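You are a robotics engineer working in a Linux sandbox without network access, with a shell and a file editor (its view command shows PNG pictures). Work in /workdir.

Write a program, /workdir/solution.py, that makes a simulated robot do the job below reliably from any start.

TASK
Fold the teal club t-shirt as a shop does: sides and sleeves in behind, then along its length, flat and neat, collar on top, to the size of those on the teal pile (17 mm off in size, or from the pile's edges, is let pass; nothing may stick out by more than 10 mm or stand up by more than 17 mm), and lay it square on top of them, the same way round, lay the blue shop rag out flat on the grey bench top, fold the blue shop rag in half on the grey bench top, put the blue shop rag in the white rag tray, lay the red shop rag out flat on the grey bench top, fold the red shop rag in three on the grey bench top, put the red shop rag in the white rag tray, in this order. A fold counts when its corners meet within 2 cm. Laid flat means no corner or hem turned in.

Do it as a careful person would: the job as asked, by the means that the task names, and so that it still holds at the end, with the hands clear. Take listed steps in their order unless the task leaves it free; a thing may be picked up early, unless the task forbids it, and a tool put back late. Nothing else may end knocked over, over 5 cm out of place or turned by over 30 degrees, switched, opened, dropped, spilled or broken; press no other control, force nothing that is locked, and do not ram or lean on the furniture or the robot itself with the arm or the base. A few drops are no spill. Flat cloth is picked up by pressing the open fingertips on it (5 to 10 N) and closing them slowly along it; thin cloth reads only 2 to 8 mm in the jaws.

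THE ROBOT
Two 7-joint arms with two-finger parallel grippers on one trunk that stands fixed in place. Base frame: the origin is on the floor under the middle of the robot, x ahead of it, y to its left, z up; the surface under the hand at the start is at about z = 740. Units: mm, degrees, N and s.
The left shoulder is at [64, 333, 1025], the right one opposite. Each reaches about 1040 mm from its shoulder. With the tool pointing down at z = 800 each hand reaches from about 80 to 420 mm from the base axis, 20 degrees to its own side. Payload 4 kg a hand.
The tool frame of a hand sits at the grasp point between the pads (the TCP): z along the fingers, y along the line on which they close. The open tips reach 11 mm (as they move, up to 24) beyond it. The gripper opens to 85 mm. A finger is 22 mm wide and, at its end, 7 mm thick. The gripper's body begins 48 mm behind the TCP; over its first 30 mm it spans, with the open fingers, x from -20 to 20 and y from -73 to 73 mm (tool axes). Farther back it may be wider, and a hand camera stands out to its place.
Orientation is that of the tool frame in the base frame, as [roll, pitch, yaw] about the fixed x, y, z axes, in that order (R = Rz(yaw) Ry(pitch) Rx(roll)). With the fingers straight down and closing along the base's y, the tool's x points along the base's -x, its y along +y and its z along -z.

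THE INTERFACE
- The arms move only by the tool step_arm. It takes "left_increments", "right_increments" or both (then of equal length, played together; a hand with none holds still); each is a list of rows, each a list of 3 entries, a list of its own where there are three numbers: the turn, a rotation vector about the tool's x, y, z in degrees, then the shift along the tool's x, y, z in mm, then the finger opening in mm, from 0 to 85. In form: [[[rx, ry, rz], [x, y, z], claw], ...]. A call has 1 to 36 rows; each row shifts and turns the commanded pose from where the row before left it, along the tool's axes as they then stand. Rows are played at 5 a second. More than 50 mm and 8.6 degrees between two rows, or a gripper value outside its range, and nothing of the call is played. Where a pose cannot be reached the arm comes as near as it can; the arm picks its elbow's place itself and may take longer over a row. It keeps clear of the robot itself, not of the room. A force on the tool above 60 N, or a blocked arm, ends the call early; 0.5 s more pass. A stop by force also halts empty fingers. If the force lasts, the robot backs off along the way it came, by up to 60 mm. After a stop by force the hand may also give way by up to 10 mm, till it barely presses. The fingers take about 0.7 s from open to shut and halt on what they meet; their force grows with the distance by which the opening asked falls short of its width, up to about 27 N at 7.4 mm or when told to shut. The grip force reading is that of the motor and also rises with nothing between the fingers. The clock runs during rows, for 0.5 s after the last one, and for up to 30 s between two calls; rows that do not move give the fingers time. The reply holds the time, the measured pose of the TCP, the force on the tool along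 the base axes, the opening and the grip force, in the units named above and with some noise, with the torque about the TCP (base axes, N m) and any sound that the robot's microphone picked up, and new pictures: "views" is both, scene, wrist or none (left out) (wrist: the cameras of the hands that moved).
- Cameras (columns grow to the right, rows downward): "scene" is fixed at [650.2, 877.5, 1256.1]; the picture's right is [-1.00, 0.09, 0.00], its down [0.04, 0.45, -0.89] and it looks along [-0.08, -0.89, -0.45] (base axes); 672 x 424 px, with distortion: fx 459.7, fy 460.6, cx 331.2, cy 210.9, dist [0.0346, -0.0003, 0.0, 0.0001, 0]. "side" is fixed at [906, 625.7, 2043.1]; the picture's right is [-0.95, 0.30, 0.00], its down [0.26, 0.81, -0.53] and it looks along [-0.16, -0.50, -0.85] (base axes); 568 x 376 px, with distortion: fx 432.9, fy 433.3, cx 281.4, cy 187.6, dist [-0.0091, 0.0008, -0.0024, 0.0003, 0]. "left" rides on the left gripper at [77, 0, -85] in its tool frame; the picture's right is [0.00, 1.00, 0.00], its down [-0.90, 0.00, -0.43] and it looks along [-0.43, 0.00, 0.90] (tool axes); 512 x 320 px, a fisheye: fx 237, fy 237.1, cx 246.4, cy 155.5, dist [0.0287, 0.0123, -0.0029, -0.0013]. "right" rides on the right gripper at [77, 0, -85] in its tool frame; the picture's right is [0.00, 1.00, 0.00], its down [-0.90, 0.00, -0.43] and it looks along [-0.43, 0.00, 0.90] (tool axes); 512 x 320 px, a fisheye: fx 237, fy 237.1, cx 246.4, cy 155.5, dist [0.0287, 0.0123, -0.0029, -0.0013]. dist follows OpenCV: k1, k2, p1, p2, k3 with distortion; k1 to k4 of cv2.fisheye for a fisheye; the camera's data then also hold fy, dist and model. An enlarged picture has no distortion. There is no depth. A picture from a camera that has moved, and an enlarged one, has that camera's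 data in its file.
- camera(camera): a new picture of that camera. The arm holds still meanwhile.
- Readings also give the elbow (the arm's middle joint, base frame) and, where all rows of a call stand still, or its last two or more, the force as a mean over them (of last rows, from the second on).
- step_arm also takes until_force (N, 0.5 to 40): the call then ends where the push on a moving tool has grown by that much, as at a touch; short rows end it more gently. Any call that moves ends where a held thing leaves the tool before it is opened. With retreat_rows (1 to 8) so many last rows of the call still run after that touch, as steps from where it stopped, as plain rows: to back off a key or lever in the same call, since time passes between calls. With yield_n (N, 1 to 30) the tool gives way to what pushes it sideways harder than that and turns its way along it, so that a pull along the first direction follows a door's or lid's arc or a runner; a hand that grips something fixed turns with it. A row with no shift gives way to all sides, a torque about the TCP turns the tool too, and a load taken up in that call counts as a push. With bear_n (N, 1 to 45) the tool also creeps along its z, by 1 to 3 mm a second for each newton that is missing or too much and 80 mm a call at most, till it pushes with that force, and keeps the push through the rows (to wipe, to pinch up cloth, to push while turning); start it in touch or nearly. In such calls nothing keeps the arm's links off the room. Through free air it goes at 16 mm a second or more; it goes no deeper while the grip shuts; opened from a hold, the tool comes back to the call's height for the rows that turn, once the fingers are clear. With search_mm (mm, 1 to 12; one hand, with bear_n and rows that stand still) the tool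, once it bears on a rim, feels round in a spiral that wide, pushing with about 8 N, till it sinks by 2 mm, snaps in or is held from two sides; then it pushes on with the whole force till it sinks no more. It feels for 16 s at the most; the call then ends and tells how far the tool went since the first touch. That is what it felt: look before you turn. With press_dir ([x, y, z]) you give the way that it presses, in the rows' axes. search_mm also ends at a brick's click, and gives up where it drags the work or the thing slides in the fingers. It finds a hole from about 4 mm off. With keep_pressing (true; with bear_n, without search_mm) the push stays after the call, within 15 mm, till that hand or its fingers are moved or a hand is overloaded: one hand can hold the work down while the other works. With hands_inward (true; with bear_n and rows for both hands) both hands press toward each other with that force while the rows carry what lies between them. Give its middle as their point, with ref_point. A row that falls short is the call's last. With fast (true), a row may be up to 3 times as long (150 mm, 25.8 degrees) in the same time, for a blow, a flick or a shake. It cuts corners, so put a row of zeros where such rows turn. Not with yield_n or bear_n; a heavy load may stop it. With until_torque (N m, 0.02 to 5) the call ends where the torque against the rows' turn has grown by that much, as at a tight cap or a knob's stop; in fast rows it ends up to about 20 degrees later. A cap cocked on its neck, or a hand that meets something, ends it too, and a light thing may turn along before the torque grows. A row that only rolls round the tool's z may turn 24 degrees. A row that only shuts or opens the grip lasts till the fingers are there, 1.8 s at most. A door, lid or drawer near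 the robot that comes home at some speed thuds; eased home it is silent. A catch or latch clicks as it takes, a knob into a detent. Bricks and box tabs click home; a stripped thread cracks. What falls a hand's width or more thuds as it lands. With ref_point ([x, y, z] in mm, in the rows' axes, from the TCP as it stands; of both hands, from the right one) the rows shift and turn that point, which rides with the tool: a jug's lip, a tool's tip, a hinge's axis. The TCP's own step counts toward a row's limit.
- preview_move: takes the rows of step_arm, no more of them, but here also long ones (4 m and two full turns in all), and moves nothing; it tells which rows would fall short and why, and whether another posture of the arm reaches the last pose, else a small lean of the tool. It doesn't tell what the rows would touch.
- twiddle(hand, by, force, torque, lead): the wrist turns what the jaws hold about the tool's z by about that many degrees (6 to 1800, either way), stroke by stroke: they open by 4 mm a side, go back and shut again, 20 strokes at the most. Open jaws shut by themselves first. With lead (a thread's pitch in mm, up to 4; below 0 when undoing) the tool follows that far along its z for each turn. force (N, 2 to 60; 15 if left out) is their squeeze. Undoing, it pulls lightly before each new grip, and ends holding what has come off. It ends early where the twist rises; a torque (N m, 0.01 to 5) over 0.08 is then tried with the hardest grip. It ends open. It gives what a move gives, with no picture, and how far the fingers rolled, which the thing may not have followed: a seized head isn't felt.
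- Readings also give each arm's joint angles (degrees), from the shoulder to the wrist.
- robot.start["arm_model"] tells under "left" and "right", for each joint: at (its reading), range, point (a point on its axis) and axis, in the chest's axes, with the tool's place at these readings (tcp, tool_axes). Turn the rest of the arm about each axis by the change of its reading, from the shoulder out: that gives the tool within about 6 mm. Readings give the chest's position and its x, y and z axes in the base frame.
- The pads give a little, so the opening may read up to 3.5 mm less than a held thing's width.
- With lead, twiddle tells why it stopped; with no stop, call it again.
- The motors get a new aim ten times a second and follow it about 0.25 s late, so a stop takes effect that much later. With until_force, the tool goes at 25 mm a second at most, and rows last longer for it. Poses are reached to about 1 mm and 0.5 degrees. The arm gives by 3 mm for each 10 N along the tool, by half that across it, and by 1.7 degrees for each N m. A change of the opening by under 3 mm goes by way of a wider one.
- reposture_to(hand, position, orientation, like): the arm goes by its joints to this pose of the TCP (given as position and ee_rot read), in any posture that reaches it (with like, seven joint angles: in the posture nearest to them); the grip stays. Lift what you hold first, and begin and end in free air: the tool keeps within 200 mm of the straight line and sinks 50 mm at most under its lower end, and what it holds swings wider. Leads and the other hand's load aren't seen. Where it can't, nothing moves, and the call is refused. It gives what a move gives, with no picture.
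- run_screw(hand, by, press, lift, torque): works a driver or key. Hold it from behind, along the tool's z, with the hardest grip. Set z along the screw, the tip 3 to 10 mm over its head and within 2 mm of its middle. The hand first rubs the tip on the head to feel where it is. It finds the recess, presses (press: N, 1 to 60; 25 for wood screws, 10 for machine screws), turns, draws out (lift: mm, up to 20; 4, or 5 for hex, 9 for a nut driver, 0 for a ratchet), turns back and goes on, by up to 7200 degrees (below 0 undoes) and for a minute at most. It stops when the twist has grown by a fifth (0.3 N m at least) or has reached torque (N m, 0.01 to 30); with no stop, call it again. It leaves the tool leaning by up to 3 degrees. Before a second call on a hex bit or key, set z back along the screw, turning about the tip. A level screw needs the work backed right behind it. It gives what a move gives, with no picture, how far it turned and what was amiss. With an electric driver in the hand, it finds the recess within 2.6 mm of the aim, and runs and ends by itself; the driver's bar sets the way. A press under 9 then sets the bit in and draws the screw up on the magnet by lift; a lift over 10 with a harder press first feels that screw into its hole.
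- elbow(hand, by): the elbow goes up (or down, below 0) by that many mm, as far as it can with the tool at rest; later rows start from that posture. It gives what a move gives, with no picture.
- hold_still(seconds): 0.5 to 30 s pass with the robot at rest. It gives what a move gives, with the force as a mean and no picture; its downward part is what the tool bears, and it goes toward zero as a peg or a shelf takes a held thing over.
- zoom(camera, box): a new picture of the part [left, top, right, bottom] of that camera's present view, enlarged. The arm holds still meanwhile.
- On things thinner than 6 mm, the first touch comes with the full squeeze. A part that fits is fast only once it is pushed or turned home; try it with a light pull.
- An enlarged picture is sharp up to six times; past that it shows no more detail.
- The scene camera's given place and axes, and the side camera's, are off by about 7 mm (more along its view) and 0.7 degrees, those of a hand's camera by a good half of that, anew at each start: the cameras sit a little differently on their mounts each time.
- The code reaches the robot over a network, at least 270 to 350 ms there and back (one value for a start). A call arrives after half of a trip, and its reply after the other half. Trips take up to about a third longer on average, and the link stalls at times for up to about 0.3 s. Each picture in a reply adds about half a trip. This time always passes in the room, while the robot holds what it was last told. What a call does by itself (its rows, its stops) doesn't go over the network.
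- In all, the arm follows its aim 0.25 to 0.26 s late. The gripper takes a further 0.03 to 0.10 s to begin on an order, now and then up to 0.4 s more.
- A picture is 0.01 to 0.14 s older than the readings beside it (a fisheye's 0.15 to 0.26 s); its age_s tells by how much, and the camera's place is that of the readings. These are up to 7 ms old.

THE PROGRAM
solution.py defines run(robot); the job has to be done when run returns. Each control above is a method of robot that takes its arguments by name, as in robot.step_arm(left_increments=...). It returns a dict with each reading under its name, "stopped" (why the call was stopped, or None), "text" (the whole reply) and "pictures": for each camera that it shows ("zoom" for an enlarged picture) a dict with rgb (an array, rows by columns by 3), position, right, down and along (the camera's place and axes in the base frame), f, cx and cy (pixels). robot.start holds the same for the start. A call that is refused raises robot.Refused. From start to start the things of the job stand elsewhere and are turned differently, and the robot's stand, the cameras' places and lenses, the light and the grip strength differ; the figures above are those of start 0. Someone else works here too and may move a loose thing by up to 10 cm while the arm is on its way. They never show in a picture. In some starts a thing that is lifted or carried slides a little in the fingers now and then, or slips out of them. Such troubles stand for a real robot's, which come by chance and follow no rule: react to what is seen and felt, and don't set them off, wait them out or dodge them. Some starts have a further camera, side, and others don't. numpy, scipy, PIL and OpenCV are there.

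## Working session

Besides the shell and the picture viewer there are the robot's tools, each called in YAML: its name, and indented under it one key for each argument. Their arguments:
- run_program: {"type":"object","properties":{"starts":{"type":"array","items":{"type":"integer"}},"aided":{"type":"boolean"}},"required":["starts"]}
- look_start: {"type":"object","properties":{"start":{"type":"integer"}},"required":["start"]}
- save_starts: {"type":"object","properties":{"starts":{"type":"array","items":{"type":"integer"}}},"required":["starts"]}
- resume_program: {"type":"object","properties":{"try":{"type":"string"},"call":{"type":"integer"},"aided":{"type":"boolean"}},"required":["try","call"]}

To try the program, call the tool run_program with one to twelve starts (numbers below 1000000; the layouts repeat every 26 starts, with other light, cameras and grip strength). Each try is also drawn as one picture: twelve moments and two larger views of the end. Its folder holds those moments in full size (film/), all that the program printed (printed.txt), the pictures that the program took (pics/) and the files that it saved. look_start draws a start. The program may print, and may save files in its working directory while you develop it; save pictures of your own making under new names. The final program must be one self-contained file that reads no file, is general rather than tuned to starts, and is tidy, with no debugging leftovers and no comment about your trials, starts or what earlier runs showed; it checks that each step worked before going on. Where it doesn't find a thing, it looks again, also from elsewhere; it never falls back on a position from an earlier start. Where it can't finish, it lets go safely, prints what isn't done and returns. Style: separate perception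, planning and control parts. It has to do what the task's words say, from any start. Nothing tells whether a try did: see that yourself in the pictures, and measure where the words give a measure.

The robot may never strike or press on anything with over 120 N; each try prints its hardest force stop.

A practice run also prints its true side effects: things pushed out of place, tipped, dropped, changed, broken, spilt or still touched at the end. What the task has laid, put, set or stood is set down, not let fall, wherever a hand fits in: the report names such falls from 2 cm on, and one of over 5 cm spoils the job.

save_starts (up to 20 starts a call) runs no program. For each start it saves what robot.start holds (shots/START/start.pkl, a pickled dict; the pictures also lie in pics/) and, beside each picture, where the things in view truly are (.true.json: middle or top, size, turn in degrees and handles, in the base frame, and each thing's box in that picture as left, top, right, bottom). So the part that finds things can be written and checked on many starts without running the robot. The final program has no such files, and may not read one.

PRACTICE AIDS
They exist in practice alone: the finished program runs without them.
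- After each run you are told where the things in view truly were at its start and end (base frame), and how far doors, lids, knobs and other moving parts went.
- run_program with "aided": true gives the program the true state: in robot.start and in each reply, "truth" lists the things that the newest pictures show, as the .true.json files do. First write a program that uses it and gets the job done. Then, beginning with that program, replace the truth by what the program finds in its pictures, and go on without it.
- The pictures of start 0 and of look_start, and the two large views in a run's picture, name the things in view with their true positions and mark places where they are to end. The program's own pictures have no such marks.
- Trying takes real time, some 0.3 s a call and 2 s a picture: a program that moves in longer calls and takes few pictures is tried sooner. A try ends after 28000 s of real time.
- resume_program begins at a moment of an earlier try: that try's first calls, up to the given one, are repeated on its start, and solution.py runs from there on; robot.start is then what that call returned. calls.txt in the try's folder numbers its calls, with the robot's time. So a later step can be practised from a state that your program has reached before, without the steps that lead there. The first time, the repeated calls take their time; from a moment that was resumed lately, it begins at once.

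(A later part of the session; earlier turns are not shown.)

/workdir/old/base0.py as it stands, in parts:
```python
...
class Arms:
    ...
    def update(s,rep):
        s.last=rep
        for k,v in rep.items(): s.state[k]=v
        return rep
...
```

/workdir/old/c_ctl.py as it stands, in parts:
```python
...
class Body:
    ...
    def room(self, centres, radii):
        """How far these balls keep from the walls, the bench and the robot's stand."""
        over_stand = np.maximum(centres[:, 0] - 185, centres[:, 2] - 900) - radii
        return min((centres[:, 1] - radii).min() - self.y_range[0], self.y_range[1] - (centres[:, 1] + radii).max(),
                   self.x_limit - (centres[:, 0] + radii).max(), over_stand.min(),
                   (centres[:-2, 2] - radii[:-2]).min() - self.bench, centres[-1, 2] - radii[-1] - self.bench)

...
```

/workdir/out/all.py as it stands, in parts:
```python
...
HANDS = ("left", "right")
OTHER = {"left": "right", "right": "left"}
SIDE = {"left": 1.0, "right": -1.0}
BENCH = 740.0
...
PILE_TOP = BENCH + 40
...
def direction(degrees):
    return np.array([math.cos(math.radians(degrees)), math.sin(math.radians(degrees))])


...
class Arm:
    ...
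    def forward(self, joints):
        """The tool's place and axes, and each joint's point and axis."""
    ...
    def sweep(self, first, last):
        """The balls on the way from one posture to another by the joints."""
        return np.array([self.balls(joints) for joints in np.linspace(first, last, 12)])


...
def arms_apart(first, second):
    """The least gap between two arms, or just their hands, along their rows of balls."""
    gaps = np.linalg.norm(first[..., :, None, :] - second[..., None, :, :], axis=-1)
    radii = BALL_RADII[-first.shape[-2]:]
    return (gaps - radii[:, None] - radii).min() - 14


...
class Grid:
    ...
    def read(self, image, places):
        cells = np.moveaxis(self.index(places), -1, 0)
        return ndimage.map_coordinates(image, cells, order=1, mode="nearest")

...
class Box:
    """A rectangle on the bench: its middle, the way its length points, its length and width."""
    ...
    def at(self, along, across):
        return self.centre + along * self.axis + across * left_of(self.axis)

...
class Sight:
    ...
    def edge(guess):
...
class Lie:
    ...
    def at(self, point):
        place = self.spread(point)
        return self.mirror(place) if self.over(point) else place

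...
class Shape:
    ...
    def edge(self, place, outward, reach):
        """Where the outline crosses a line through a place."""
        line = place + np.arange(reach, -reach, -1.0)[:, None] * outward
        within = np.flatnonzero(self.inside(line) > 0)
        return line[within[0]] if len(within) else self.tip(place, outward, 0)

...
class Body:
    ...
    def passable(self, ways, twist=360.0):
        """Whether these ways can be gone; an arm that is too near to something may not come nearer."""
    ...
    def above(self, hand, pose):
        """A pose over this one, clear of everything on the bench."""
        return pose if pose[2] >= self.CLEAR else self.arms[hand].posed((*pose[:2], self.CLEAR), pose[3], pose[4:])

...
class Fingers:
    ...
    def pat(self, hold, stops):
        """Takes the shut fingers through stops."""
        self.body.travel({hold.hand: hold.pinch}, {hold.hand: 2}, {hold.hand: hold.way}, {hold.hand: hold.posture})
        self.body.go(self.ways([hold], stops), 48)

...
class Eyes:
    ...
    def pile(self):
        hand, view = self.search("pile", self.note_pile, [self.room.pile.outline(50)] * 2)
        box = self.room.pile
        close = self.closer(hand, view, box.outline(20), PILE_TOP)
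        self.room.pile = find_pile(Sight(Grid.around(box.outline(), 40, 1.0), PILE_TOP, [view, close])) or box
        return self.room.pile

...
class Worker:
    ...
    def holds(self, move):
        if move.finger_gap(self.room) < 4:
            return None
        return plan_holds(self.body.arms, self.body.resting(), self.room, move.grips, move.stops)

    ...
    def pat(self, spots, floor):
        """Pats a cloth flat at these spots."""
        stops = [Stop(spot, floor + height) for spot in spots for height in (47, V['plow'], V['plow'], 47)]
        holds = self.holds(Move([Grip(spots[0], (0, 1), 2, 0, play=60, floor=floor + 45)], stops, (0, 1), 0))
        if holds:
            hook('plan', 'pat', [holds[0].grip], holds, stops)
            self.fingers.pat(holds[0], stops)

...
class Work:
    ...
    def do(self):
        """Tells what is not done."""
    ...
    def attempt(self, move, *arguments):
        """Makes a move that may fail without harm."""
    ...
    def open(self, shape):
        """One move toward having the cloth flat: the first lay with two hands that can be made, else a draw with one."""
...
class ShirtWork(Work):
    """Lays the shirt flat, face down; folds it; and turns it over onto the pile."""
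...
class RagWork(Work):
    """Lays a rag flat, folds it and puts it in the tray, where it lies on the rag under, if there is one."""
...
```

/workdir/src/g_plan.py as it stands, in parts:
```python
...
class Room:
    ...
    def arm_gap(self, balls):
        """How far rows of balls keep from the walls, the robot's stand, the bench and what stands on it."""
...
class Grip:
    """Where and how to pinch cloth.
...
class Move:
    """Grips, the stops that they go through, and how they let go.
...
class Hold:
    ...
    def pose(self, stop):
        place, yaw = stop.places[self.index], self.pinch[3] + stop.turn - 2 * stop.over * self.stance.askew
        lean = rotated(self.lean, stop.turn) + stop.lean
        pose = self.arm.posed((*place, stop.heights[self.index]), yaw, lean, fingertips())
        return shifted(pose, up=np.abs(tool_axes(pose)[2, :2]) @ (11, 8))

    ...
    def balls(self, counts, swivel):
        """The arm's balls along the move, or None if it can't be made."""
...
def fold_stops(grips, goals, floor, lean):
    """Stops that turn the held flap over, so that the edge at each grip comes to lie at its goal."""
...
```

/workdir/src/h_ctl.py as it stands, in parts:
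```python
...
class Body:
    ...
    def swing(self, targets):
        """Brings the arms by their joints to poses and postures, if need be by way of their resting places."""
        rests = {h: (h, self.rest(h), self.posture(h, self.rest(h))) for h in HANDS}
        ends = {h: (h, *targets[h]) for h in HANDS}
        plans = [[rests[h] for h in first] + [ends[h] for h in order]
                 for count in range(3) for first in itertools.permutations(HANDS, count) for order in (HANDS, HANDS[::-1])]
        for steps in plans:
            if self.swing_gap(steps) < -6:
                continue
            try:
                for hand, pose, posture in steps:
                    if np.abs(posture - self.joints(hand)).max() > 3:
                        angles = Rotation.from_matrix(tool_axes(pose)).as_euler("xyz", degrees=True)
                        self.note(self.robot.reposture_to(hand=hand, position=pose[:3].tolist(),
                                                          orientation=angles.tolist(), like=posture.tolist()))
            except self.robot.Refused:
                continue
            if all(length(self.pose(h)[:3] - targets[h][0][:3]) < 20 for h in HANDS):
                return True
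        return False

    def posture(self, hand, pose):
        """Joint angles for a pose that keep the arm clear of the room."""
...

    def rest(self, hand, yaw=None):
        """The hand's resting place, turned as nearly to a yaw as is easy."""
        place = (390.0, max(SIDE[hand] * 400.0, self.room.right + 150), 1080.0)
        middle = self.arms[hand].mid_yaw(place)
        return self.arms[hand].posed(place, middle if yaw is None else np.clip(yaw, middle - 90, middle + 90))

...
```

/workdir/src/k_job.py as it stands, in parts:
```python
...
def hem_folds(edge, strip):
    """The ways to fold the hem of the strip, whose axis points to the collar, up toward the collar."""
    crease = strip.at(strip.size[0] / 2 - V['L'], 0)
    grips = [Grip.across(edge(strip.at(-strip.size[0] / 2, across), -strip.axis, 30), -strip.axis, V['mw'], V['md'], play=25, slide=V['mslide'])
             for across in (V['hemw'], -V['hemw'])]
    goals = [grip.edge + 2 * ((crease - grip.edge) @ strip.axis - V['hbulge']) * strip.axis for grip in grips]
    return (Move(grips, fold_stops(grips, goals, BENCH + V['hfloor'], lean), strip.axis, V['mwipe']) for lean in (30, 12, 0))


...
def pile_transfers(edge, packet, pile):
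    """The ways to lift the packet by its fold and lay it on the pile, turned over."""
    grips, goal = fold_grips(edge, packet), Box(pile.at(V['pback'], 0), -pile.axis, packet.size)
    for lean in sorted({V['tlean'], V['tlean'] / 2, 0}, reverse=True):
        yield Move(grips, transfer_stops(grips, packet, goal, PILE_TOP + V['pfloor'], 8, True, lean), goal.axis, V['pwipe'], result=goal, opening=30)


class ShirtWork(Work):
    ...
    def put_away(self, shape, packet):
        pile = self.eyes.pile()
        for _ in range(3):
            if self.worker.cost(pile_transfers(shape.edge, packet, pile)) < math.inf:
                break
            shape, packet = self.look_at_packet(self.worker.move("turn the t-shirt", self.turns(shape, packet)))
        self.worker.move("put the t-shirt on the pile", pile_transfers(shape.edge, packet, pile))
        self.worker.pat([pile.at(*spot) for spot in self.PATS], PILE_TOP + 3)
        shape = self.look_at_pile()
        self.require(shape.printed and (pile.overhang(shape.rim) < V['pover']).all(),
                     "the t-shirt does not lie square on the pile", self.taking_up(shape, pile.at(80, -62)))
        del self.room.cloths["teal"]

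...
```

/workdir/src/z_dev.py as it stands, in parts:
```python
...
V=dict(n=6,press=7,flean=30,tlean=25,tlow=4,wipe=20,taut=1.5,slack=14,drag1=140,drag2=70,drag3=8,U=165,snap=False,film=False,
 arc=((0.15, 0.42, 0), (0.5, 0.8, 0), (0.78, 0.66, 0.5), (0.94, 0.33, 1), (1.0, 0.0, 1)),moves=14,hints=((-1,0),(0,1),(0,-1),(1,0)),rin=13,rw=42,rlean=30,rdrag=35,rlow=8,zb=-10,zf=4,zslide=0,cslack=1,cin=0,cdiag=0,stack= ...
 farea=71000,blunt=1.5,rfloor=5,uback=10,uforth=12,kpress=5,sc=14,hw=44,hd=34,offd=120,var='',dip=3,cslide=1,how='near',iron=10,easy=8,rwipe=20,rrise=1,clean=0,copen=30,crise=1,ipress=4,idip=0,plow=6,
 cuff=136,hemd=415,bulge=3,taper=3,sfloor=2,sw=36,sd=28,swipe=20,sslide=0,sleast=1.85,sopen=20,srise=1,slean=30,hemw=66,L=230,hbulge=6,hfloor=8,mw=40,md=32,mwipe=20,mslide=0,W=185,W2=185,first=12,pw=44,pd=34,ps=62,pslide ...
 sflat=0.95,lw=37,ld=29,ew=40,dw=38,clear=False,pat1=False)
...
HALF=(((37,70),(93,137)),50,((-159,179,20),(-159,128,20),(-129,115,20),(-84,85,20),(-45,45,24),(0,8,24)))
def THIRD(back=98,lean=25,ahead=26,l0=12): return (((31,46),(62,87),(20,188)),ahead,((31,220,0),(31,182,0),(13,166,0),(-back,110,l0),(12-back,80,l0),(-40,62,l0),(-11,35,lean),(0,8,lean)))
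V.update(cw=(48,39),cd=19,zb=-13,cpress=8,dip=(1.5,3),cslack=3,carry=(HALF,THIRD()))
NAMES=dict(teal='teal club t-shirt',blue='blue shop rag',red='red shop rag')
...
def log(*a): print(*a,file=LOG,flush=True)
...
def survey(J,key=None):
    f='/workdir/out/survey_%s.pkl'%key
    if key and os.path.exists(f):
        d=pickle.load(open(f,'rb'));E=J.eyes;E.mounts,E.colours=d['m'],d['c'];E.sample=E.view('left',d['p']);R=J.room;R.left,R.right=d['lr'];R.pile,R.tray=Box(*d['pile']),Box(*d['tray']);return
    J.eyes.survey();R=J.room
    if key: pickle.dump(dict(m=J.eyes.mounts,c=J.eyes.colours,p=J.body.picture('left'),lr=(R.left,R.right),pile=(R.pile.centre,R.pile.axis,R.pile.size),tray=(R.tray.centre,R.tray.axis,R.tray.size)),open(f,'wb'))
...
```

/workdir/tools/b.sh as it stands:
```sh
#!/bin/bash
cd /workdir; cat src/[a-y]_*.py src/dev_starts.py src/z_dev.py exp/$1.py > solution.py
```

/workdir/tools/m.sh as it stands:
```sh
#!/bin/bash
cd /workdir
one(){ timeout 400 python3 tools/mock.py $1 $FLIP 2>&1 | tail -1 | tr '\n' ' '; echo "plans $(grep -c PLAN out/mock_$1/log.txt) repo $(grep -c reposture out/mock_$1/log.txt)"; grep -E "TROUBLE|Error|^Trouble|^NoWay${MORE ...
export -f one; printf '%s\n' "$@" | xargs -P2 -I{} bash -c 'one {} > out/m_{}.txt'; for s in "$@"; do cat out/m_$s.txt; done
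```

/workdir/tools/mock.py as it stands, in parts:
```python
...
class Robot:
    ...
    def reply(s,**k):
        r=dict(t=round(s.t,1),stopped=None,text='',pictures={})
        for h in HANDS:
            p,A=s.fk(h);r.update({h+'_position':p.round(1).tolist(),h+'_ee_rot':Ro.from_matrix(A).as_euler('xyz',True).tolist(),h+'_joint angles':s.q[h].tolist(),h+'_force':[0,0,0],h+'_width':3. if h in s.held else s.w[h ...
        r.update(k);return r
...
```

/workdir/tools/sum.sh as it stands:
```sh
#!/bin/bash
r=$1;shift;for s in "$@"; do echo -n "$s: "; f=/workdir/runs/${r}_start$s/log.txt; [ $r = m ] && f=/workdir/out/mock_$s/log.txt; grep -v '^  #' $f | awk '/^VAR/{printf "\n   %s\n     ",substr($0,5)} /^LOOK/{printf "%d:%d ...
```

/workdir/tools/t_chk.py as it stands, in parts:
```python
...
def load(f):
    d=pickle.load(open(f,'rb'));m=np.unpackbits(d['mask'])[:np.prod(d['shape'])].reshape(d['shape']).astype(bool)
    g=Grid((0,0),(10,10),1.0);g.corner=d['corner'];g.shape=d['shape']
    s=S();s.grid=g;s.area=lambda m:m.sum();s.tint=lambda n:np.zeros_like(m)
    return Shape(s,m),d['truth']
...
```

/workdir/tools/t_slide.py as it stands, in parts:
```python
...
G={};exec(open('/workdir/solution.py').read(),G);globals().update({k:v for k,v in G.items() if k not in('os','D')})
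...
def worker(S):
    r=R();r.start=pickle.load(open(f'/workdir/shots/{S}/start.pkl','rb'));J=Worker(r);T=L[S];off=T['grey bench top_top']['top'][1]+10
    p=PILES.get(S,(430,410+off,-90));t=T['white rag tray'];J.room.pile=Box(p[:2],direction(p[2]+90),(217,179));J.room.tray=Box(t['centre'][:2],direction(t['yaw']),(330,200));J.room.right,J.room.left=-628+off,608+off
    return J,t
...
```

```bash
cd /workdir; cat src/i_eyes.py; python3 - <<'E'
import json,glob,pickle
L=pickle.load(open('out/layouts.pkl','rb'))
for S in range(26):
    P=[]
    for f in glob.glob(f'shots/{S}/pics/*.true.json'):
        d=json.load(open(f));d=d if isinstance(d,list) else d.get('things',d)
        for t in d:
            if 'folded' in t['name']: P.append((t.get('centre') or t.get('middle'),t.get('yaw')))
    print(S,L[S]['grey bench top_top']['top'][1]+10,sorted(set(map(str,P))))
E
```

```text
class Eyes:
    """Takes the hands' cameras to where they are needed and keeps the room up to date."""

    WHOLE = Grid((170, -760), (1010, 860), 3.0)
    SEARCH = [Box(centre, (1, 0), (380, 520)).outline()
              for centre in itertools.product((430, 760), (0, 400, -350))]

    def __init__(self, body):
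        self.body, self.room = body, body.room
        self.mounts, self.colours, self.sample = {}, {}, None

    def view(self, hand, picture):
        return View(picture, self.mounts[hand], self.colours[hand])

    def survey(self):
        """Looks over the bench, calibrates the cameras and finds everything."""
        body, room, shots = self.body, self.room, []
        for x, ys, height, turn in ((480, (460, -330), 540, 0), (620, (290, -290), 480, 80), (660, (200, -200), 270, -50)):
            yaws = {h: 180 - turn * SIDE[h] for h in HANDS}
            body.travel({h: body.arms[h].posed((x, y, BENCH + height), yaws[h], -10 * direction(yaws[h]), CAMERA_ON_TOOL)
                         for h, y in zip(HANDS, ys)}, dict.fromkeys(HANDS, 85))
            shots += [(h, body.picture(h)) for h in HANDS]
            room.right = bench_end(Sight(self.WHOLE, BENCH, [View(shots[1][1], bench_colour=bench_colour(View(shots[1][1])))]), -1) + 15
        self.mounts = calibrate(shots)
        self.colours = {h: bench_colour(View(picture)) for h, picture in shots[2:4]}
        views = [self.view(*shot) for shot in shots]
        self.sample = views[0]
        room.left = bench_end(Sight(self.WHOLE, BENCH, views[:1]), 1)
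        room.right = bench_end(Sight(self.WHOLE, BENCH, views[1:2]), -1)
        self.note_pile(views[0])
        self.note_tray(views[1])
        if not room.pile:
            self.search("pile", self.note_pile)
        if not room.tray:
            self.search("tray", self.note_tray)
        sight = Sight(self.WHOLE, BENCH + 3, views[:4])
        for cloth in CLOTHS:
            mask = self.patch(sight, cloth)
            if mask is not None:
                room.cloths[cloth] = Shape(sight, mask)

    def glance(self, outline):
        """A view of as much of an outline as can be seen at once, and the hand that has it."""
        for hand, pose in camera_poses(self.body.arms, self.sample, outline)[:6]:
            try:
                self.body.travel({hand: pose}, dict.fromkeys(HANDS, 85))
            except Trouble:
                continue
            return hand, self.view(hand, self.body.picture(hand))
        raise Trouble("no camera can be brought there")

    def closer(self, hand, view, outline, z):
        """An enlarged view of an outline."""
        spots = view.project(outline, z)
        size = np.array(view.rgb.shape[1::-1]) - 1
        box = [*np.clip(spots.min(0) - 10, 0, size - 40), *np.clip(spots.max(0) + 10, 40, size)]
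        return self.view(hand, self.body.enlarged(hand, box))

    def search(self, name, note, first=()):
        for outline in [*first, *self.SEARCH]:
            hand, view = self.glance(outline)
            if note(view):
                return hand, view
        raise Lost(f"the {name} is not to be found")

    def note_pile(self, view):
        known = self.room.pile
        found = find_pile(Sight(self.WHOLE, PILE_TOP, [view]), known.centre if known else None)
        if found and view.sees(found.outline(5), PILE_TOP).all() and np.abs(found.size - PILE_SIZE).max() < 22:
            self.room.pile = found
            return True
        return False

    def note_tray(self, view):
        wall = view.meet(view.rays((400.0, self.room.right), BENCH), TRAY_RIM)[1]
        found = find_tray(Sight(self.WHOLE, TRAY_RIM, [view]), wall)
        if found and view.sees(found.outline(), TRAY_RIM).sum() >= 3:
            self.room.tray = found
            return True
        return False

    def pile(self):
        hand, view = self.search("pile", self.note_pile, [self.room.pile.outline(50)] * 2)
        box = self.room.pile
        close = self.closer(hand, view, box.outline(20), PILE_TOP)
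        self.room.pile = find_pile(Sight(Grid.around(box.outline(), 40, 1.0), PILE_TOP, [view, close])) or box
        return self.room.pile

    def tray(self):
        self.search("tray", self.note_tray, [self.room.tray.outline(30)] * 2)
        return self.room.tray

    def patch(self, sight, cloth, with_pile=False):
        places = sight.grid.places()
        without = (places[..., 1] > self.room.left + 60) | (places[..., 1] < self.room.right - 30)
        if cloth == "teal" and not with_pile:
            without |= sight.taken_by(self.room.pile, PILE_TOP)
        found = sight.cloths(cloth, 4000, without)
        return found[0] if found else None

    def look(self, cloth, expected=None, z=BENCH + 3, with_pile=False):
        """The shape of a cloth, from as many views as it takes to see all of it."""
        if expected is None and cloth in self.room.cloths:
            expected = self.room.cloths[cloth].rim
        areas = list(self.SEARCH) if expected is None else [Box.around(expected, (1, 0)).outline(25), *self.SEARCH]
        views, outline = [], None
        for _ in range(len(areas) + 2):
            if outline is None and not areas:
                break
            hand, view = self.glance(areas.pop(0) if outline is None else outline)
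            views.append(view)
            sight = Sight(self.WHOLE, z, views)
            mask = self.patch(sight, cloth, with_pile)
            if mask is None:
                continue
            cut, points = sight.cut_off(mask), sight.grid.points(mask)
            if len(cut) and len(views) < 4:
                outline = Box.around(cut, (1, 0)).outline(70)
                continue
            views.append(self.closer(hand, view, points, z))
            sight = Sight(Grid.around(points, 70, 1.0), z, views)
            mask = self.patch(sight, cloth, with_pile)
            if mask is not None:
                self.room.cloths[cloth] = Shape(sight, mask)
                hook('look', cloth, self.room.cloths[cloth], views)
                return self.room.cloths[cloth]
        raise Lost(f"the {CLOTHS[cloth]} is not to be found")
0 0.0 []
1 100.0 []
2 100.0 []
3 0.0 []
4 100.0 []
5 0.0 []
6 100.0 []
7 50.0 []
8 100.0 []
9 100.0 []
10 100.0 []
11 100.0 []
12 0.0 []
13 50.0 []
14 100.0 []
15 100.0 []
16 100.0 []
17 100.0 []
18 100.0 []
19 100.0 []
20 0.0 []
21 100.0 []
22 50.0 []
23 100.0 []
24 100.0 []
25 100.0 []
```

```bash
cd /workdir; python3 - <<'E'
p='src/k_job.py';s=open(p).read()
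s=s.replace("for lean in sorted({V['tlean'], V['tlean'] / 2, 0}, reverse=True):","for lean in V['tleans']:")
s=s.replace("""    grips = [Grip.across(edge(strip.at(-strip.size[0] / 2, across), -strip.axis, 30), -strip.axis, V['mw'], V['md'], play=25, slide=V['mslide'])
             for across in (V['hemw'], -V['hemw'])]
    goals = [grip.edge + 2 * ((crease - grip.edge) @ strip.axis - V['hbulge']) * strip.axis for grip in grips]
    return (Move(grips, fold_stops(grips, goals, BENCH + V['hfloor'], lean), strip.axis, V['mwipe']) for lean in (30, 12, 0))""",
"""    for across, lean in ((66, 30), (66, 12), (76, 12), (76, 0)):
        grips = [Grip.across(edge(strip.at(-strip.size[0] / 2, side * across), -strip.axis, 30), -strip.axis, V['mw'], V['md'], play=25)
                 for side in (1, -1)]
        goals = [grip.edge + 2 * ((crease - grip.edge) @ strip.axis - V['hbulge']) * strip.axis for grip in grips]
        yield Move(grips, fold_stops(grips, goals, BENCH + V['hfloor'], lean), strip.axis, V['mwipe'])""")
s=s.replace("self.worker.pat([pile.at(*spot) for spot in self.PATS], PILE_TOP + 3)","self.attempt(self.worker.pat, [pile.at(*spot) for spot in self.PATS], PILE_TOP + 3)")
open(p,'w').write(s)
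p='src/z_dev.py';s=open(p).read()
s=s.replace("carry=(HALF,THIRD()))","carry=(HALF,THIRD()),tleans=(25,12,0,-15,-30))")
open(p,'w').write(s)
E
cat > tools/t_piles.py <<'E'
exec(open('/workdir/tools/t_slide.py').read().split("if __name__")[0])
V.update(eval(sys.argv[1]))
for S,p in eval(sys.argv[2]):
    J,t=worker(S);J.room.pile=Box(p[:2],direction(p[2]),(217,179));o=[];t0=time.time()
    for c,a in(((450,60),15),((450,130),-45),((500,40),180),((500,40),180+p[2])):
        pk=Box(c,direction(a),(223,183));r='-'
        for k,m in enumerate(pile_transfers(as_planned,pk,J.room.pile)):
            h=J.holds(m)
            if h: r='%d: %.0f %s'%(k,h[0].cost,[x.pose(m.stops[-1])[4:].round().tolist() for x in h]);break
        o.append(r)
    print(S,p,*o,'%.0fs'%(time.time()-t0),sep=' | ',flush=True)
E
tools/b.sh e24; (timeout 250 python3 tools/t_piles.py "{}" "[(11,(406,486,-29)),(11,(396,490,-31)),(11,(370,520,-30)),(11,(370,520,0))]" > out/a2.txt & timeout 250 python3 tools/t_piles.py "{}" "[(11,(370,520,30)),(11,(510,535,-30)),(11,(510,535,30)),(0,(370,400,-30)),(0,(370,400,30))]" > out/a3.txt; wait); cat out/a2.txt out/a3.txt
```

```text
11 | (406, 486, -29) | 3: 66 [[-13.0, 7.0], [2.0, 35.0]] | 3: 53 [[-13.0, 7.0], [2.0, 35.0]] | - | - | 45s
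11 | (396, 490, -31) | 3: 67 [[-13.0, 8.0], [4.0, 35.0]] | 3: 53 [[-13.0, 8.0], [4.0, 35.0]] | - | - | 41s
11 | (370, 520, -30) | 3: 68 [[-21.0, -6.0], [-3.0, 30.0]] | 3: 55 [[-21.0, -6.0], [-3.0, 30.0]] | - | - | 43s
11 | (370, 520, 0) | 2: 64 [[0.0, 0.0], [2.0, 22.0]] | 2: 56 [[0.0, 0.0], [0.0, 32.0]] | - | - | 41s
11 | (370, 520, 30) | 0: 75 [[9.0, -0.0], [11.0, 18.0]] | 0: 80 [[9.0, -0.0], [6.0, 40.0]] | - | - | 37s
11 | (510, 535, -30) | 1: 74 [[-6.0, -34.0], [26.0, 33.0]] | 1: 61 [[-6.0, -34.0], [26.0, 33.0]] | - | - | 36s
11 | (510, 535, 30) | 1: 61 [[10.0, 6.0], [20.0, 25.0]] | 1: 71 [[26.0, -22.0], [20.0, 25.0]] | - | - | 40s
0 | (370, 400, -30) | 3: 57 [[-21.0, -6.0], [-5.0, 21.0]] | 3: 44 [[-21.0, -6.0], [-5.0, 21.0]] | - | - | 44s
0 | (370, 400, 30) | 0: 51 [[-6.0, 1.0], [11.0, 21.0]] | 0: 54 [[-6.0, 1.0], [6.0, 40.0]] | - | - | 33s
```

```bash
cd /workdir; python3 - <<'E'
p='src/h_ctl.py';s=open(p).read()
s=s.replace("""        rests = {h: (h, self.rest(h), self.posture(h, self.rest(h))) for h in HANDS}
        ends = {h: (h, *targets[h]) for h in HANDS}
        plans = [[rests[h] for h in first] + [ends[h] for h in order]
                 for count in range(3) for first in itertools.permutations(HANDS, count) for order in (HANDS, HANDS[::-1])]
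""","""        ends, plans = {h: (h, *targets[h]) for h in HANDS}, []
        for across, counts in ((400.0, (0, 1, 2)), (170.0, (1, 2))):
            rests = {h: (h, self.rest(h, across=across), self.posture(h, self.rest(h, across=across))) for h in HANDS}
            plans += [[rests[h] for h in first] + [ends[h] for h in order]
                      for count in counts for first in itertools.permutations(HANDS, count) for order in (HANDS, HANDS[::-1])]
""")
s=s.replace("""    def rest(self, hand, yaw=None):""","""    def rest(self, hand, yaw=None, across=400.0):""").replace("max(SIDE[hand] * 400.0, self.room.right + 150)","max(SIDE[hand] * across, self.room.right + 150)")
open(p,'w').write(s)
E
cat tools/t_tuck.py; python3 tools/t_tuck.py runs/043_start* runs/026_start* 2>&1 | cut -c1-200| head -70; tools/sum.sh 043 0 1 2 3 5 7 8 9 11 14 15 19 | cut -c1-600
```

```text
import sys;exec(open('/workdir/tools/t_chk.py').read().split("if __name__")[0])
# for each half fold: corner errors by layer, and each corner's pinch history
for d in sys.argv[1:]:
    L=open(d+'/log.txt').read().split('\n');k=0;var='';hist={};last=None;kind='dr'
    for l in L:
        if l.startswith('VAR'): var=l[4:];k0=k
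        if l.startswith('KIND'): kind=l.split()[1]
        if l.startswith('LOOK'):
            k=int(l.split()[1]);cl=l.split()[2];last=None
            if cl!='teal':
                t=load(d+'/s%02d.pkl'%k)[1]
                if t: last=np.array(t['own_corners'])
        if l.startswith('PLAN') and last is not None and '->' in l:
            name=l.split()[1];name=kind[:2] if name in('lay','draw') else name[:2]
            for m in re.findall(r'[lr] \[(.*?)\] \[.*?\] ->',l):
                p=np.array([float(v) for v in m.split()]);dd=np.linalg.norm(last[:,:2]-p,axis=1)
                for i in np.nonzero(dd<40)[0]: hist.setdefault((cl,i),[]).append(name)
        if l.startswith('BOX') and cl!='teal' and var[:2]=='F2':
            sh,t=load(d+'/s%02d.pkl'%k);t0=load(d+'/s%02d.pkl'%k0)[1]
            if not t or not t0: continue
            ax=direction(float(l.split(']')[1].split()[0]));b=sh.box(ax);C=np.array(t['own_corners']);C0=np.array(t0['own_corners']);c=b.local(C[:,:2]);top=(C0[:,:2]-C0[:,:2].mean(0))@ax>0
            print(d[5:],k,'miss %.0f'%miss(C[:,:2],b,2))
            if miss(C[:,:2],b,2)>12 or 1:
              print('    '+' | '.join('%s (%d %d z%d) was z%d %s'%('top' if top[i] else 'bot',c[i,0]-b.size[0]/2,abs(c[i,1])-136,C[i,2]-740,C0[i,2]-740,','.join(hist.get((cl,i),[]))) for i in np.argsort(top)))
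043_start0 14 miss 32
    bot (-4 -2 z1) was z10 dr,en,he | bot (-34 1 z3) was z1 dr,he,ir | top (0 1 z1) was z1 dr | top (-1 1 z1) was z1 sl,en
043_start0 26 miss 27
    bot (-28 1 z1) was z2 sl,en,pu,un,dr,dr,en,dr,he | bot (-14 -10 z1) was z1 dr,he,ir,he | top (-35 -8 z64) was z49 dr,en,he,pu,un,dr,en,dr,sl | top (-6 -15 z1) was z1 dr,pu,un,ir
043_start1 9 miss 4
    bot (0 -2 z1) was z2 he | bot (-1 5 z1) was z1 dr,he | top (0 0 z5) was z5 dr | top (1 2 z2) was z1 sl
043_start11 21 miss 9
    bot (-9 0 z3) was z1 en,dr,he,ov,he,ir | bot (-4 0 z1) was z11 he,ov,ir,ir | top (-3 0 z6) was z1 dr,en,dr | top (-15 -7 z19) was z16 dr,ir,ir,ir,ir,he,ir
043_start14 10 miss 9
    bot (-7 6 z4) was z2 he | bot (-2 -3 z1) was z5 dr,he | top (-1 0 z13) was z10 dr,ir | top (-2 0 z15) was z9 
043_start15 10 miss 2
    bot (-2 2 z7) was z2 he | bot (-2 -1 z3) was z1 dr,he | top (-4 2 z19) was z16 dr,sl | top (0 -1 z5) was z1 
043_start19 15 miss 27
    bot (-21 -11 z1) was z13 en,he,ir | bot (-3 -4 z6) was z1 he | top (1 2 z7) was z4 dr,sl | top (1 -6 z6) was z3 dr,dr,en
043_start2 9 miss 22
    bot (-24 3 z3) was z1 he | bot (-7 1 z2) was z1 he | top (-3 -1 z1) was z1  | top (-2 5 z3) was z1 dr,sl
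043_start2 31 miss 12
    bot (-2 -5 z5) was z4 he,he | bot (-3 2 z1) was z9 he,he | top (-2 -1 z10) was z8 pu,sl,dr,dr,he | top (-4 -9 z17) was z16 dr,sl,pu,he,ir,ir,ir
043_start3 10 miss 2
    bot (-4 -1 z5) was z1  | bot (-3 4 z1) was z24 dr,he,ir | top (-2 -1 z6) was z4 pa | top (-1 3 z2) was z1 pa
043_start3 17 miss 75
    bot (-76 1 z1) was z14 pa,pu,un | bot (-36 -3 z1) was z13 pa,pu,un,he | top (-2 -2 z9) was z10 pu,un,he,ov | top (-4 2 z4) was z3 dr,he,ir,pu,un,he,he,ov,ir
043_start3 22 miss 4
    bot (0 0 z1) was z9 pa,pu,un,ir,he | bot (-5 5 z1) was z9 pa,pu,un,he,he,ir | top (-1 0 z7) was z4 pu,un,he,ov,un,ir | top (-2 3 z1) was z1 dr,he,ir,pu,un,he,he,ov,ir,un,ir
043_start5 10 miss 8
    bot (-4 5 z2) was z1 he | bot (0 -3 z1) was z14 he | top (-3 0 z2) was z1 ir | top (-7 0 z15) was z10 
043_start5 14 miss 26
    bot (-25 6 z2) was z1 he,pu,un,he | bot (-2 -2 z1) was z14 he,pu,he | top (-1 -1 z1) was z1 ir,pu | top (-6 2 z2) was z1 pu,un
043_start7 16 miss 40
    bot (0 -2 z1) was z11 pa,he,ov | bot (-37 -14 z1) was z8 ir | top (2 -13 z12) was z15 pa,ir | top (1 -4 z2) was z1 dr,pa,ir,ir,he,ov,pa,ir
043_start7 20 miss 31
    bot (-1 -7 z1) was z5 pa,he,ov,un,he | bot (-40 -14 z1) was z12 ir,un,he | top (-9 -10 z44) was z1 pa,ir,un | top (-5 -9 z3) was z1 dr,pa,ir,ir,he,ov,pa,ir,un,ir
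043_start8 9 miss 5
    bot (0 -1 z1) was z1 he | bot (-4 3 z2) was z1 he | top (1 1 z3) was z1  | top (0 0 z8) was z8 dr,ir
043_start9 9 miss 6
    bot (-2 2 z1) was z1  | bot (-3 -1 z7) was z1  | top (-1 2 z2) was z1 he | top (-8 2 z7) was z9 dr,he,ir
043_start9 12 miss 28
    bot (-2 5 z5) was z6 un,he | bot (-1 -7 z8) was z2 dr,he,ir,un,he | top (-24 7 z3) was z1 he,un | top (-3 -13 z14) was z13 un
026_start0 17 miss 17
    bot (-137 0 z6) was z1 he,he,he | bot (-133 0 z14) was z13 he,he,he | top (-136 0 z6) was z1 dr,pa,he,he,he | top (-120 0 z12) was z1 dr,pa,he,he,he
026_start11 19 miss 15
    bot (-135 0 z14) was z2 dr | bot (-136 -4 z9) was z4 he | top (-134 0 z6) was z2 dr,dr,sl,dr,he | top (-129 -12 z8) was z17 dr,he,ir,ir
026_start11 30 miss 9
    bot (-134 -1 z13) was z11 dr,dr,sl,dr,he,un,he | bot (-134 -3 z11) was z6 dr,he,ir,ir,un,he,ir,ir,ir,ir | top (-133 5 z1) was z9 dr,he,he,ir | top (-135 -6 z6) was z6 he,un,he,he,ir
026_start15 16 miss 42
    bot (-133 9 z8) was z9 dr,dr,he | bot (-135 -13 z15) was z14 ir,ir,pa,ir | top (-101 11 z4) was z1 dr,dr,sl,pa | top (-124 -16 z1) was z12 he,ir,ir,ir
026_start15 29 miss 34
    bot (-132 -9 z54) was z19 dr,dr,sl,pa,he,he,he,ir | bot (-135 1 z4) was z1 he,ir,ir,ir,un,he,ir,he,ir,he,ir | top (-136 0 z3) was z6 dr,dr,he,un | top (-102 -24 z1) was z11 ir,ir,pa,ir,un,ir,ir,ir
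026_start3 10 miss 8
    bot (-132 -2 z4) was z3  | bot (-133 -4 z3) was z1 dr,sl,ir | top (-134 3 z1) was z1 sl,he | top (-134 0 z1) was z1 he
026_start3 19 miss 25
    bot (-134 -2 z2) was z1 he,ir,ir | bot (-134 -1 z17) was z2 ir | top (-132 0 z1) was z1 sl,he,pa | top (-111 -12 z6) was z1 dr,sl,ir,ir,ir,pa,ir,ir
026_start7 15 miss 22
    bot (-138 1 z1) was z1  | bot (-135 -1 z7) was z1 dr,dr,ir,ir | top (-134 0 z6) was z2 he,he | top (-115 0 z1) was z7 dr,he,ir,ir,he,ir,ir
026_start7 22 miss 9
    bot (-133 0 z18) was z1 un | bot (-134 -3 z6) was z1 dr,dr,ir,ir,un,ir,ir | top (-132 0 z6) was z1 he,he,un,he | top (-128 -8 z15) was z9 dr,he,ir,ir,he,ir,ir,un,he,ir
0: 1:22 draw 2:23 3:30 draw 4:63 5:22 draw 6:29 slant 7:32 draw 8:29 draw 9:36 ends 10:36 draw 11:37 hem 12:74 iron 13:75 FLAT 
   F2.0
     fold 14:38 
   T2.1.tray
     put 15:34 ![the blue rag does not lie neatly in the tray] unfold 16:37 draw 17:17 draw 18:20 draw 19:31 ends + 20:23 draw 21:27 draw 22:31 slant + 23:51 hem 24:70 iron 25:73 FLAT 
   F2.0
     fold + 26:35 
   T2.2.tray
     put 27:32 28:17 draw 29:31 slant + ![the fingers are empty] 30:32 slant + 31:63 hem 32:73 iron 33:73 iron 34:73 over 35:74 iron iron 36:74 iron 37:74 
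1: 1:26 draw 2:24 3:30 draw 4:61 5:24 draw + 6:35 slant 7:39 hem + 8:75 FLAT 
   F2.0
     fold 9:38 
   T2.2.tray
     put 10:35 11:17 draw 12:35 slant 13:54 hem + 14:74 FLAT 
   F3.1
     fold 15:25 ![the red rag is not folded neatly] unfold 16:62 hem 17:74 FLAT 
   F3.1
     fold + 18:28 ![the red rag is not folded neatly] unfold 19:26 hem + 20:74 FLAT 
   F3.1
     fold + 21:26 ![the red rag is not folded neatly] unfold 22:42 hem 23:75 FLAT 
   F3.1
     fold + 24:26 ![the red rag is not folded neatly] unfold 25:63 hem 26:76 FLAT 
   F3.1
     fold + 27:25 
   T3.2.tray
     put 28:24 
2: 1:22 draw 2:27 3:30 draw 4:61 5:27 draw + 6:30 slant + 7:49 hem 8:74 FLAT 
   F2.0
     fold 9:36 
   T2.0.tray
     put 10:36 11:17 draw 12:32 slant 13:56 hem 14:74 FLAT 
   F3.0
     fold 15:26 
   T3.1.tray
     put 16:23 17:23 undo 18:30 19:36 20:30 slant 21:34 draw 22:27 draw 23:29 draw 24:42 draw + 25:39 hem 26:74 iron 27:72 iron 28:70 hem 29:75 iron 30:75 FLAT 
   F2.0
     fold 31:37 
   T2.1.0
     put 32:33 ![again] unfold 33:27 hem 34:37 part 35:34 hem 36:36 slant 37:27 
3: 1:20 draw 2:23 3:30 draw 4:58 5:23 draw 6:29 hem 7:43 part 8:74 iron 9:74 FLAT 
   F2.0
     fold 10:38 
   T2.1.tray
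     put 11:33 ![the blue rag does not lie neatly in the tray] unfold 12:34 hem 13:57 hem 14:69 over 15:69 iron 16:75 FLAT 
   F2.0
     fold 17:36 ![the blue rag is not folded neatly] unfold 18:69 iron iron 19:70 hem 20:72 iron iron 21:74 FLAT 
   F2.0
     fold 22:37 
   T2.0.tray
     put 23:35 24:16 draw 25:29 slant + 26:30 draw + 27:15 draw 28:44 hem 29:74 FLAT 
   F3.1
     fold ![the fingers are empty] 30:65 hem 31:74 iron 32:74 iron 33:75 over 34:74 iron iron 35:74 iron 36:75 hem 37:74 FLAT 
   F3.1
     fold + 38:27 
   T3.0.tray
     put 39:26 
5: 1:22 draw 2:28 3:30 draw 4:54 5:27 draw 6:25 slant 7:44 hem 8:74 iron 9:75 FLAT 
   F2.0
     fold 10:38 
   T2.2.tray
     put 11:37 ![the blue rag does not lie neatly in the tray] unfold 12:68 hem 13:74 FLAT 
   F2.0
     fold 14:37 
   T2.0.tray
     put 15:38 16:16 draw 17:29 slant + 18:27 draw + 19:28 ends + + ![the fingers are empty] 20:26 draw 21:27 ends + + ![the fingers are empty] 22:26 draw + 23:29 ends 24:26 draw 25:30 draw 26:30 draw + 27:23 draw 28:37 hem 29:39 part 30:38 hem 31:39 slant 32:29 
7: 1:22 draw 2:26 3:30 draw 4:60 5:26 draw 6:29 draw 7:44 part 8:74 iron 9:74 iron 10:72 hem + 11:70 over 12:45 part 13:70 iron iron 14:74 iron 15:74 FLAT 
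   F2.0
     fold 16:37 ![the blue rag is not folded neatly] unfold 17:69 hem 18:72 iron 19:74 FLAT 
   F2.0
     fold 20:36 
   T2.1.tray
     put 21:39 22:17 draw 23:50 hem 24:74 FLAT 
   F3.1
     fold 25:26 ![the red rag is not folded neatly] unfold 26:45 hem 27:47 hem 28:71 over + 29:74 iron 30:75 FLAT 
   F3.1
     fold + 31:29 ![the red rag is not folded neatly] unfold 32:31 slant + 33:55 hem 34:74 iron iron 35:74 iron 36:74 FLAT 
8: 1:22 draw 2:29 3:30 draw 4:62 5:29 draw 6:46 hem 7:74 iron 8:74 FLAT 
   F2.0
     fold 9:38 
   T2.1.tray
     put 10:35 ![the blue rag does not lie neatly in the tray] unfold 11:34 hem + 12:43 draw 13:33 ends 14:36 draw + 15:34 draw 16:40 draw 17:28 hem + 18:30 draw 19:30 ends 20:39 draw 21:35 draw 22:34 draw ![the fingers are empty] 23:23 draw 24:24 ends 25:21 draw 26:19 draw ![the blue rag does not come to lie flat] 27:17 draw 28:38 slant 29:41 hem 30:74 FLAT 
   F3.0
     fold 31:25 ![the red rag is not folded neatly] unfold ![the fingers are empty] 32:25 draw 33:31 ends 34:35 draw 35:27 draw 36:45 
9: 1:22 draw 2:34 3:30 draw 4:58 5:34 draw 6:44 hem + 7:74 iron 8:74 FLAT 
   F2.0
     fold 9:37 ![the blue rag is not folded neatly] unfold 10:48 hem 11:73 FLAT 
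   F2.0
     fold 12:37 
   T2.0.tray
     put 13:35 14:17 draw 15:36 slant 16:44 hem + 17:68 hem 18:65 over 19:60 part 20:61 part 21:70 iron iron iron iron 22:70 iron iron iron 23:71 hem + 24:72 iron iron iron 25:73 iron iron 26:73 over 27:74 iron iron 28:75 iron 29:75 hem 30:75 iron iron 31:75 iron iron 32:74 FLAT 
   F3.1
     fold 33:25 
   T3.0.tray
     put 34:22 
11: 1:22 draw 2:16 3:30 draw 4:62 5:15 draw 6:39 draw + 7:35 ends 8:32 draw 9:29 draw 10:25 draw + 11:27 draw 12:42 hem 13:74 iron 14:74 iron 15:74 over 16:73 iron iron 17:74 iron iron 18:73 hem 19:74 iron iron 20:74 FLAT 
   F2.0
     fold 21:37 
   T2.0.tray
     put 22:39 23:17 draw 24:29 draw 25:40 ends 26:40 hem 27:67 hem + 28:67 over 29:71 iron 30:64 hem 31:70 iron iron iron 32:74 iron iron 33:74 over 34:23 draw 35:40 ends 36:30 
14: 1:21 draw 2:24 3:30 draw 4:54 5:24 draw 6:35 draw 7:50 hem 8:74 iron 9:74 FLAT 
   F2.0
     fold 10:38 
   T2.1.tray
     put 11:35 ![the blue rag does not lie neatly in the tray] unfold 12:34 part 13:33 hem 14:35 draw 15:29 draw + 16:33 ends 17:41 draw 18:30 draw 19:29 draw 20:30 draw 21:31 ends + 22:37 part 23:52 hem ![stopped in row 14 (right hand): the force on t] 24:52 hem ![stopped in row 12 (right hand): the force on t] 25:52 hem ![the blue rag does not come to lie flat] 26:18 draw 27:31 slant ![an arm fell short] 28:31 slant + 29:21 draw 30:15 draw 31:35 hem 32:41 part 33:51 hem 34:72 iron iron 35:75 FLAT 
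15: 1:21 draw 2:25 3:30 draw 4:62 5:25 draw + 6:28 draw 7:26 slant 8:51 hem 9:74 FLAT 
   F2.0
     fold 10:37 
   T2.2.tray
     put 11:36 12:16 draw 13:39 slant 14:57 hem 15:69 iron 16:72 over 17:73 FLAT 
   F3.0
     fold 18:27 ![the red rag is not folded neatly] unfold 19:36 draw 20:29 draw 21:34 part 22:39 draw 23:36 hem 24:56 hem 25:57 hem 26:74 iron iron 27:74 iron 28:74 over 29:74 iron iron 30:74 iron 31:75 FLAT 
   F3.0
     fold + 32:26 ![the red rag is not folded neatly] unfold 33:43 draw 34:32 draw 35:47 
19: 1:22 draw 2:18 3:30 draw 4:63 5:17 draw 6:32 draw 7:37 draw 8:33 draw + 9:25 slant + 10:35 draw 11:32 ends 12:41 hem 13:72 iron 14:73 FLAT 
   F2.0
     fold 15:38 
   T2.0.tray
     put 16:36 17:16 draw 18:29 draw 19:38 slant 20:71 iron 21:73 FLAT 
   F3.1
     fold 22:24 
   T3.1.tray
     put 23:21 ![the red rag does not lie neatly in the tray] undo 24:29 25:36 26:29 draw 27:25 draw + 28:28 draw 29:42 hem 30:48 hem 31:48 hem 32:51 part 33:51 hem 34:49 hem 35:49 hem 36:48 part ![the fingers are empty] 37:52 
```

```bash
cd /workdir; cat > exp/e24.py <<'E'
def main(J,start):
    J.eyes.survey();R=D['R'];b=RagWork(J,'blue',2,1150)
    for w in (ShirtWork(J,700),b,RagWork(J,'red',3,1500,b)): log('VAR',w.cloth);log('DONE',w.do(),R.t)
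E
tools/b.sh e24; tools/m.sh 13 11; tools/sum.sh m 13 11
```

```text
start 13 sim 835 s, real 84 s plans 28 repo 20
TROUBLE the hands cannot get there
TROUBLE no camera can be brought there
start 11 sim 589 s, real 127 s plans 20 repo 10
13: 
   teal
     1:13 draw 2:32 3:25 draw 4:57 ends 5:98 shoulders 6:143 shoulders 7:143 fold 8:107 fold 9:75 fold 10:38 put pat ![the hands cannot get there] ![no camera can be brought there] 11:40 undo 12:57 ends 13:103 shoulders 14:143 fold 15:107 fold 16:75 fold 17:39 put pat 18:41 
   blue
     19:32 draw 20:35 slant 21:53 hem 22:73 FLAT fold 23:37 put 24:37 
   red
     25:13 draw 26:32 slant 27:51 hem 28:73 FLAT fold 29:25 put 30:25 
11: 
   teal
     1:13 draw 2:32 3:25 draw 4:57 ends 5:98 shoulders 6:143 hem 7:143 fold 8:107 fold 9:75 fold 10:39 put pat 11:41 
   blue
     12:32 draw 13:35 slant 14:49 hem 15:74 FLAT fold 16:36 put 17:37 
   red
     18:13 draw 19:32 slant 20:47 hem 21:74 FLAT fold 22:26 put 23:25 
```

```bash
cd /workdir; grep -B9 -A14 "cannot get there" out/mock_13/log.txt | cut -c1-220; cat >> src/z_dev.py <<'E'
E
sed -i "s/^t0=time.time();r=Robot();G\['run'\](r)/h0=G['hook']\ndef h1(k,*a):\n    if k=='trouble' and os.environ.get('DUMP'): pickle.dump((r.q,pile.centre,pile.axis),open('..\/stuck.pkl','wb'));print(a);sys.exit()\n    h0(k,*a)\nG['hook']=h1\nt0=time.time();r=Robot();G['run'](r)/" tools/mock.py; DUMP=1 python3 tools/mock.py 13 | tail -2
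cat > tools/t_stuck.py <<'E'
exec(open('/workdir/tools/t_slide.py').read().split("if __name__")[0])
q,c,a=pickle.load(open('/workdir/out/stuck.pkl','rb'));J,t=worker(13);J.room.pile=Box(c,a,(217,179));B=J.body
for h in HANDS:
    p,A=B.arms[h].forward(q[h])[:2];B.reply.update({h+'_position':p,h+'_ee_rot':Rotation.from_matrix(A).as_euler('xyz',True),h+'_joint angles':q[h]});print(h,q[h].round(),B.pose(h).round(),J.room.arm_gap(B.arms[h].balls(q[h])))
for h in HANDS:
  for ac in (400,170):
    r=B.rest(h,across=ac);P=B.posture(h,r);b=B.arms[h].sweep(q[h],P);o=B.arms[OTHER[h]].balls(q[OTHER[h]])
    print(h,ac,P.round(),J.room.arm_gap(b),b[:,-1,2].min()-825,arms_apart(b,o),arms_apart(b[0],o),B.passable({h:[B.above(h,B.pose(h)),B.rest(h,B.pose(h)[3],ac)]}))
    print(b[:,-1].round().T)
E
python3 tools/t_stuck.py
```

```text
PINCHED 3.0 3.0
  #97 step_arm 36  t 274.6 l [ 578  572 1045] F[0 0 0] w3.0 q[-5 42 49] r [ 602  437 1046] F[0 0 0] w3.0 q[57 60  9] 
  #98 step_arm 25  t 280.6 l [375 511 816] F[0 0 0] w3.0 q[-18  25  24] r [408 389 815] F[0 0 0] w3.0 q[78 71 26] 
LAID 3.0 3.0
  #99 step_arm 7  t 283.0 l [347 502 872] F[0 0 0] w30.0 q[-89  24 -64] r [380 380 871] F[0 0 0] w30.0 q[81 64 27] 
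PLAN pat #99 l [413. 392.] [180.  -0.   0.] -> [558. 438.] [180.   0.   0.]
  #100 step_arm 12  t 286.4 l [347 502 890] F[0 0 0] w30.0 q[-96  24 -73] r [380 380 890] F[0 0 0] w30.0 q[102  96  52] 
  #101 step_arm 3  t 288.0 l [431 403 890] F[0 0 0] w30.0 q[-55  22 -56] r [395 251 890] F[0 0 0] w30.0 q[95 92 42] 
  #102 step_arm 6  t 290.2 l [ 390  400 1080] F[0 0 0] w30.0 q[-75  19 -84] 
TROUBLE the hands cannot get there
TROUBLE no camera can be brought there
  #103 reposture_to 0  t 293.2 l [ 390  400 1080] F[0 0 0] w30.0 q[-12   4   0] 
  #104 reposture_to 0  t 296.2 r [ 389 -184 1043] F[0 0 0] w30.0 q[37  1 10] 
  #105 step_arm 7  t 298.6 l [ 390  400 1080] F[0 0 0] w85.0 q[-12   4   0] r [ 389   76 1043] F[0 0 0] w85.0 q[56 25  1] 
  #106 camera right  t 
  #107 step_arm 15  t 303.1 l [ 349    0 1133] F[0 0 0] w85.0 q[ 29  16 -35] r [ 390 -400 1080] F[0 0 0] w85.0 q[12  3 26] 
  #108 camera left  t 
  #109 step_arm 11  t 306.8 l [ 349  400 1133] F[0 0 0] w85.0 q[-10 -10   5] r [ 390 -400 1080] F[0 0 0] w85.0 q[12  3 26] 
  #110 camera left  t 
  #111 step_arm 4  t 309.1 l [ 390  400 1080] F[0 0 0] w85.0 q[-9  4  4] r [ 349 -350 1133] F[0 0 0] w85.0 q[ 18 -12  18] 
  #112 camera right  t 
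  #113 step_arm 13  t 313.2 l [ 643   -7 1126] F[0 0 0] w85.0 q[31 41 -7] r [ 390 -400 1080] F[0 0 0] w85.0 q[14  3 28] 
  #114 camera left  t 
  #115 step_arm 12  t 317.1 l [ 704  400 1130] F[0 0 0] w85.0 q[-9 42 -8] r [ 390 -400 1080] F[0 0 0] w85.0 q[14  3 28] 
SHORT left [352.4 160.7 777.5 255.8  18.5  -1.6]
(NoWay('the hands cannot get there'),)
left [ -75.   19.  -84.   95. -161.  -83.   68.] [ 390.  400. 1080.  282.    0.    0.] 178.97277676546355
right [  95.   92.   42.  106.  -45.  -95. -173.] [395. 251. 890. 107.  62.  92.] -58.59328982400416
left 400 [-12.   4.   0.  96.  -0.  80.   0.] 178.97277676546355 232.97392367310954 152.18773381649126 157.91599543435794 True
[[ 390.  487.  575.  650.  705.  735.  737.  711.  658.  583.  491.  390.]
 [ 400.  471.  520.  529.  498.  436.  363.  303.  273.  284.  331.  400.]
 [1058. 1068. 1115. 1180. 1241. 1277. 1277. 1240. 1180. 1117. 1070. 1058.]]
left 170 [26.  8.  0. 92. -0. 80.  0.] 178.97277676546355 232.97392367310954 101.82487630246436 157.91599543435794 True
[[ 390.  497.  599.  684.  737.  749.  721.  661.  585.  507.  441.  390.]
 [ 400.  446.  458.  424.  344.  236.  125.   39.   -1.   14.   76.  170.]
 [1058. 1069. 1116. 1182. 1244. 1282. 1282. 1246. 1185. 1119. 1071. 1058.]]
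right 400 [-12.   4.   0.  96.  -0.  80.   0.] -58.59328982400416 -29.640705026405954 157.91599543435794 157.91599543435794 False
[[ 407.  536.  627.  682.  708.  712.  699.  670.  625.  564.  485.  390.]
 [ 268.  215.  145.   74.    8.  -53. -112. -172. -233. -296. -354. -400.]
 [ 898.  870.  837.  809.  795.  799.  821.  857.  902.  953. 1006. 1058.]]
right 170 [26.  8.  0. 92. -0. 80.  0.] -58.59328982400416 -37.52690817484063 157.91599543435794 157.91599543435794 False
[[ 407.  502.  566.  600.  611.  606.  589.  564.  532.  494.  447.  390.]
 [ 268.  244.  214.  185.  160.  137.  110.   75.   29.  -29.  -96. -170.]
 [ 898.  867.  832.  803.  787.  790.  811.  847.  894.  947. 1002. 1058.]]
```

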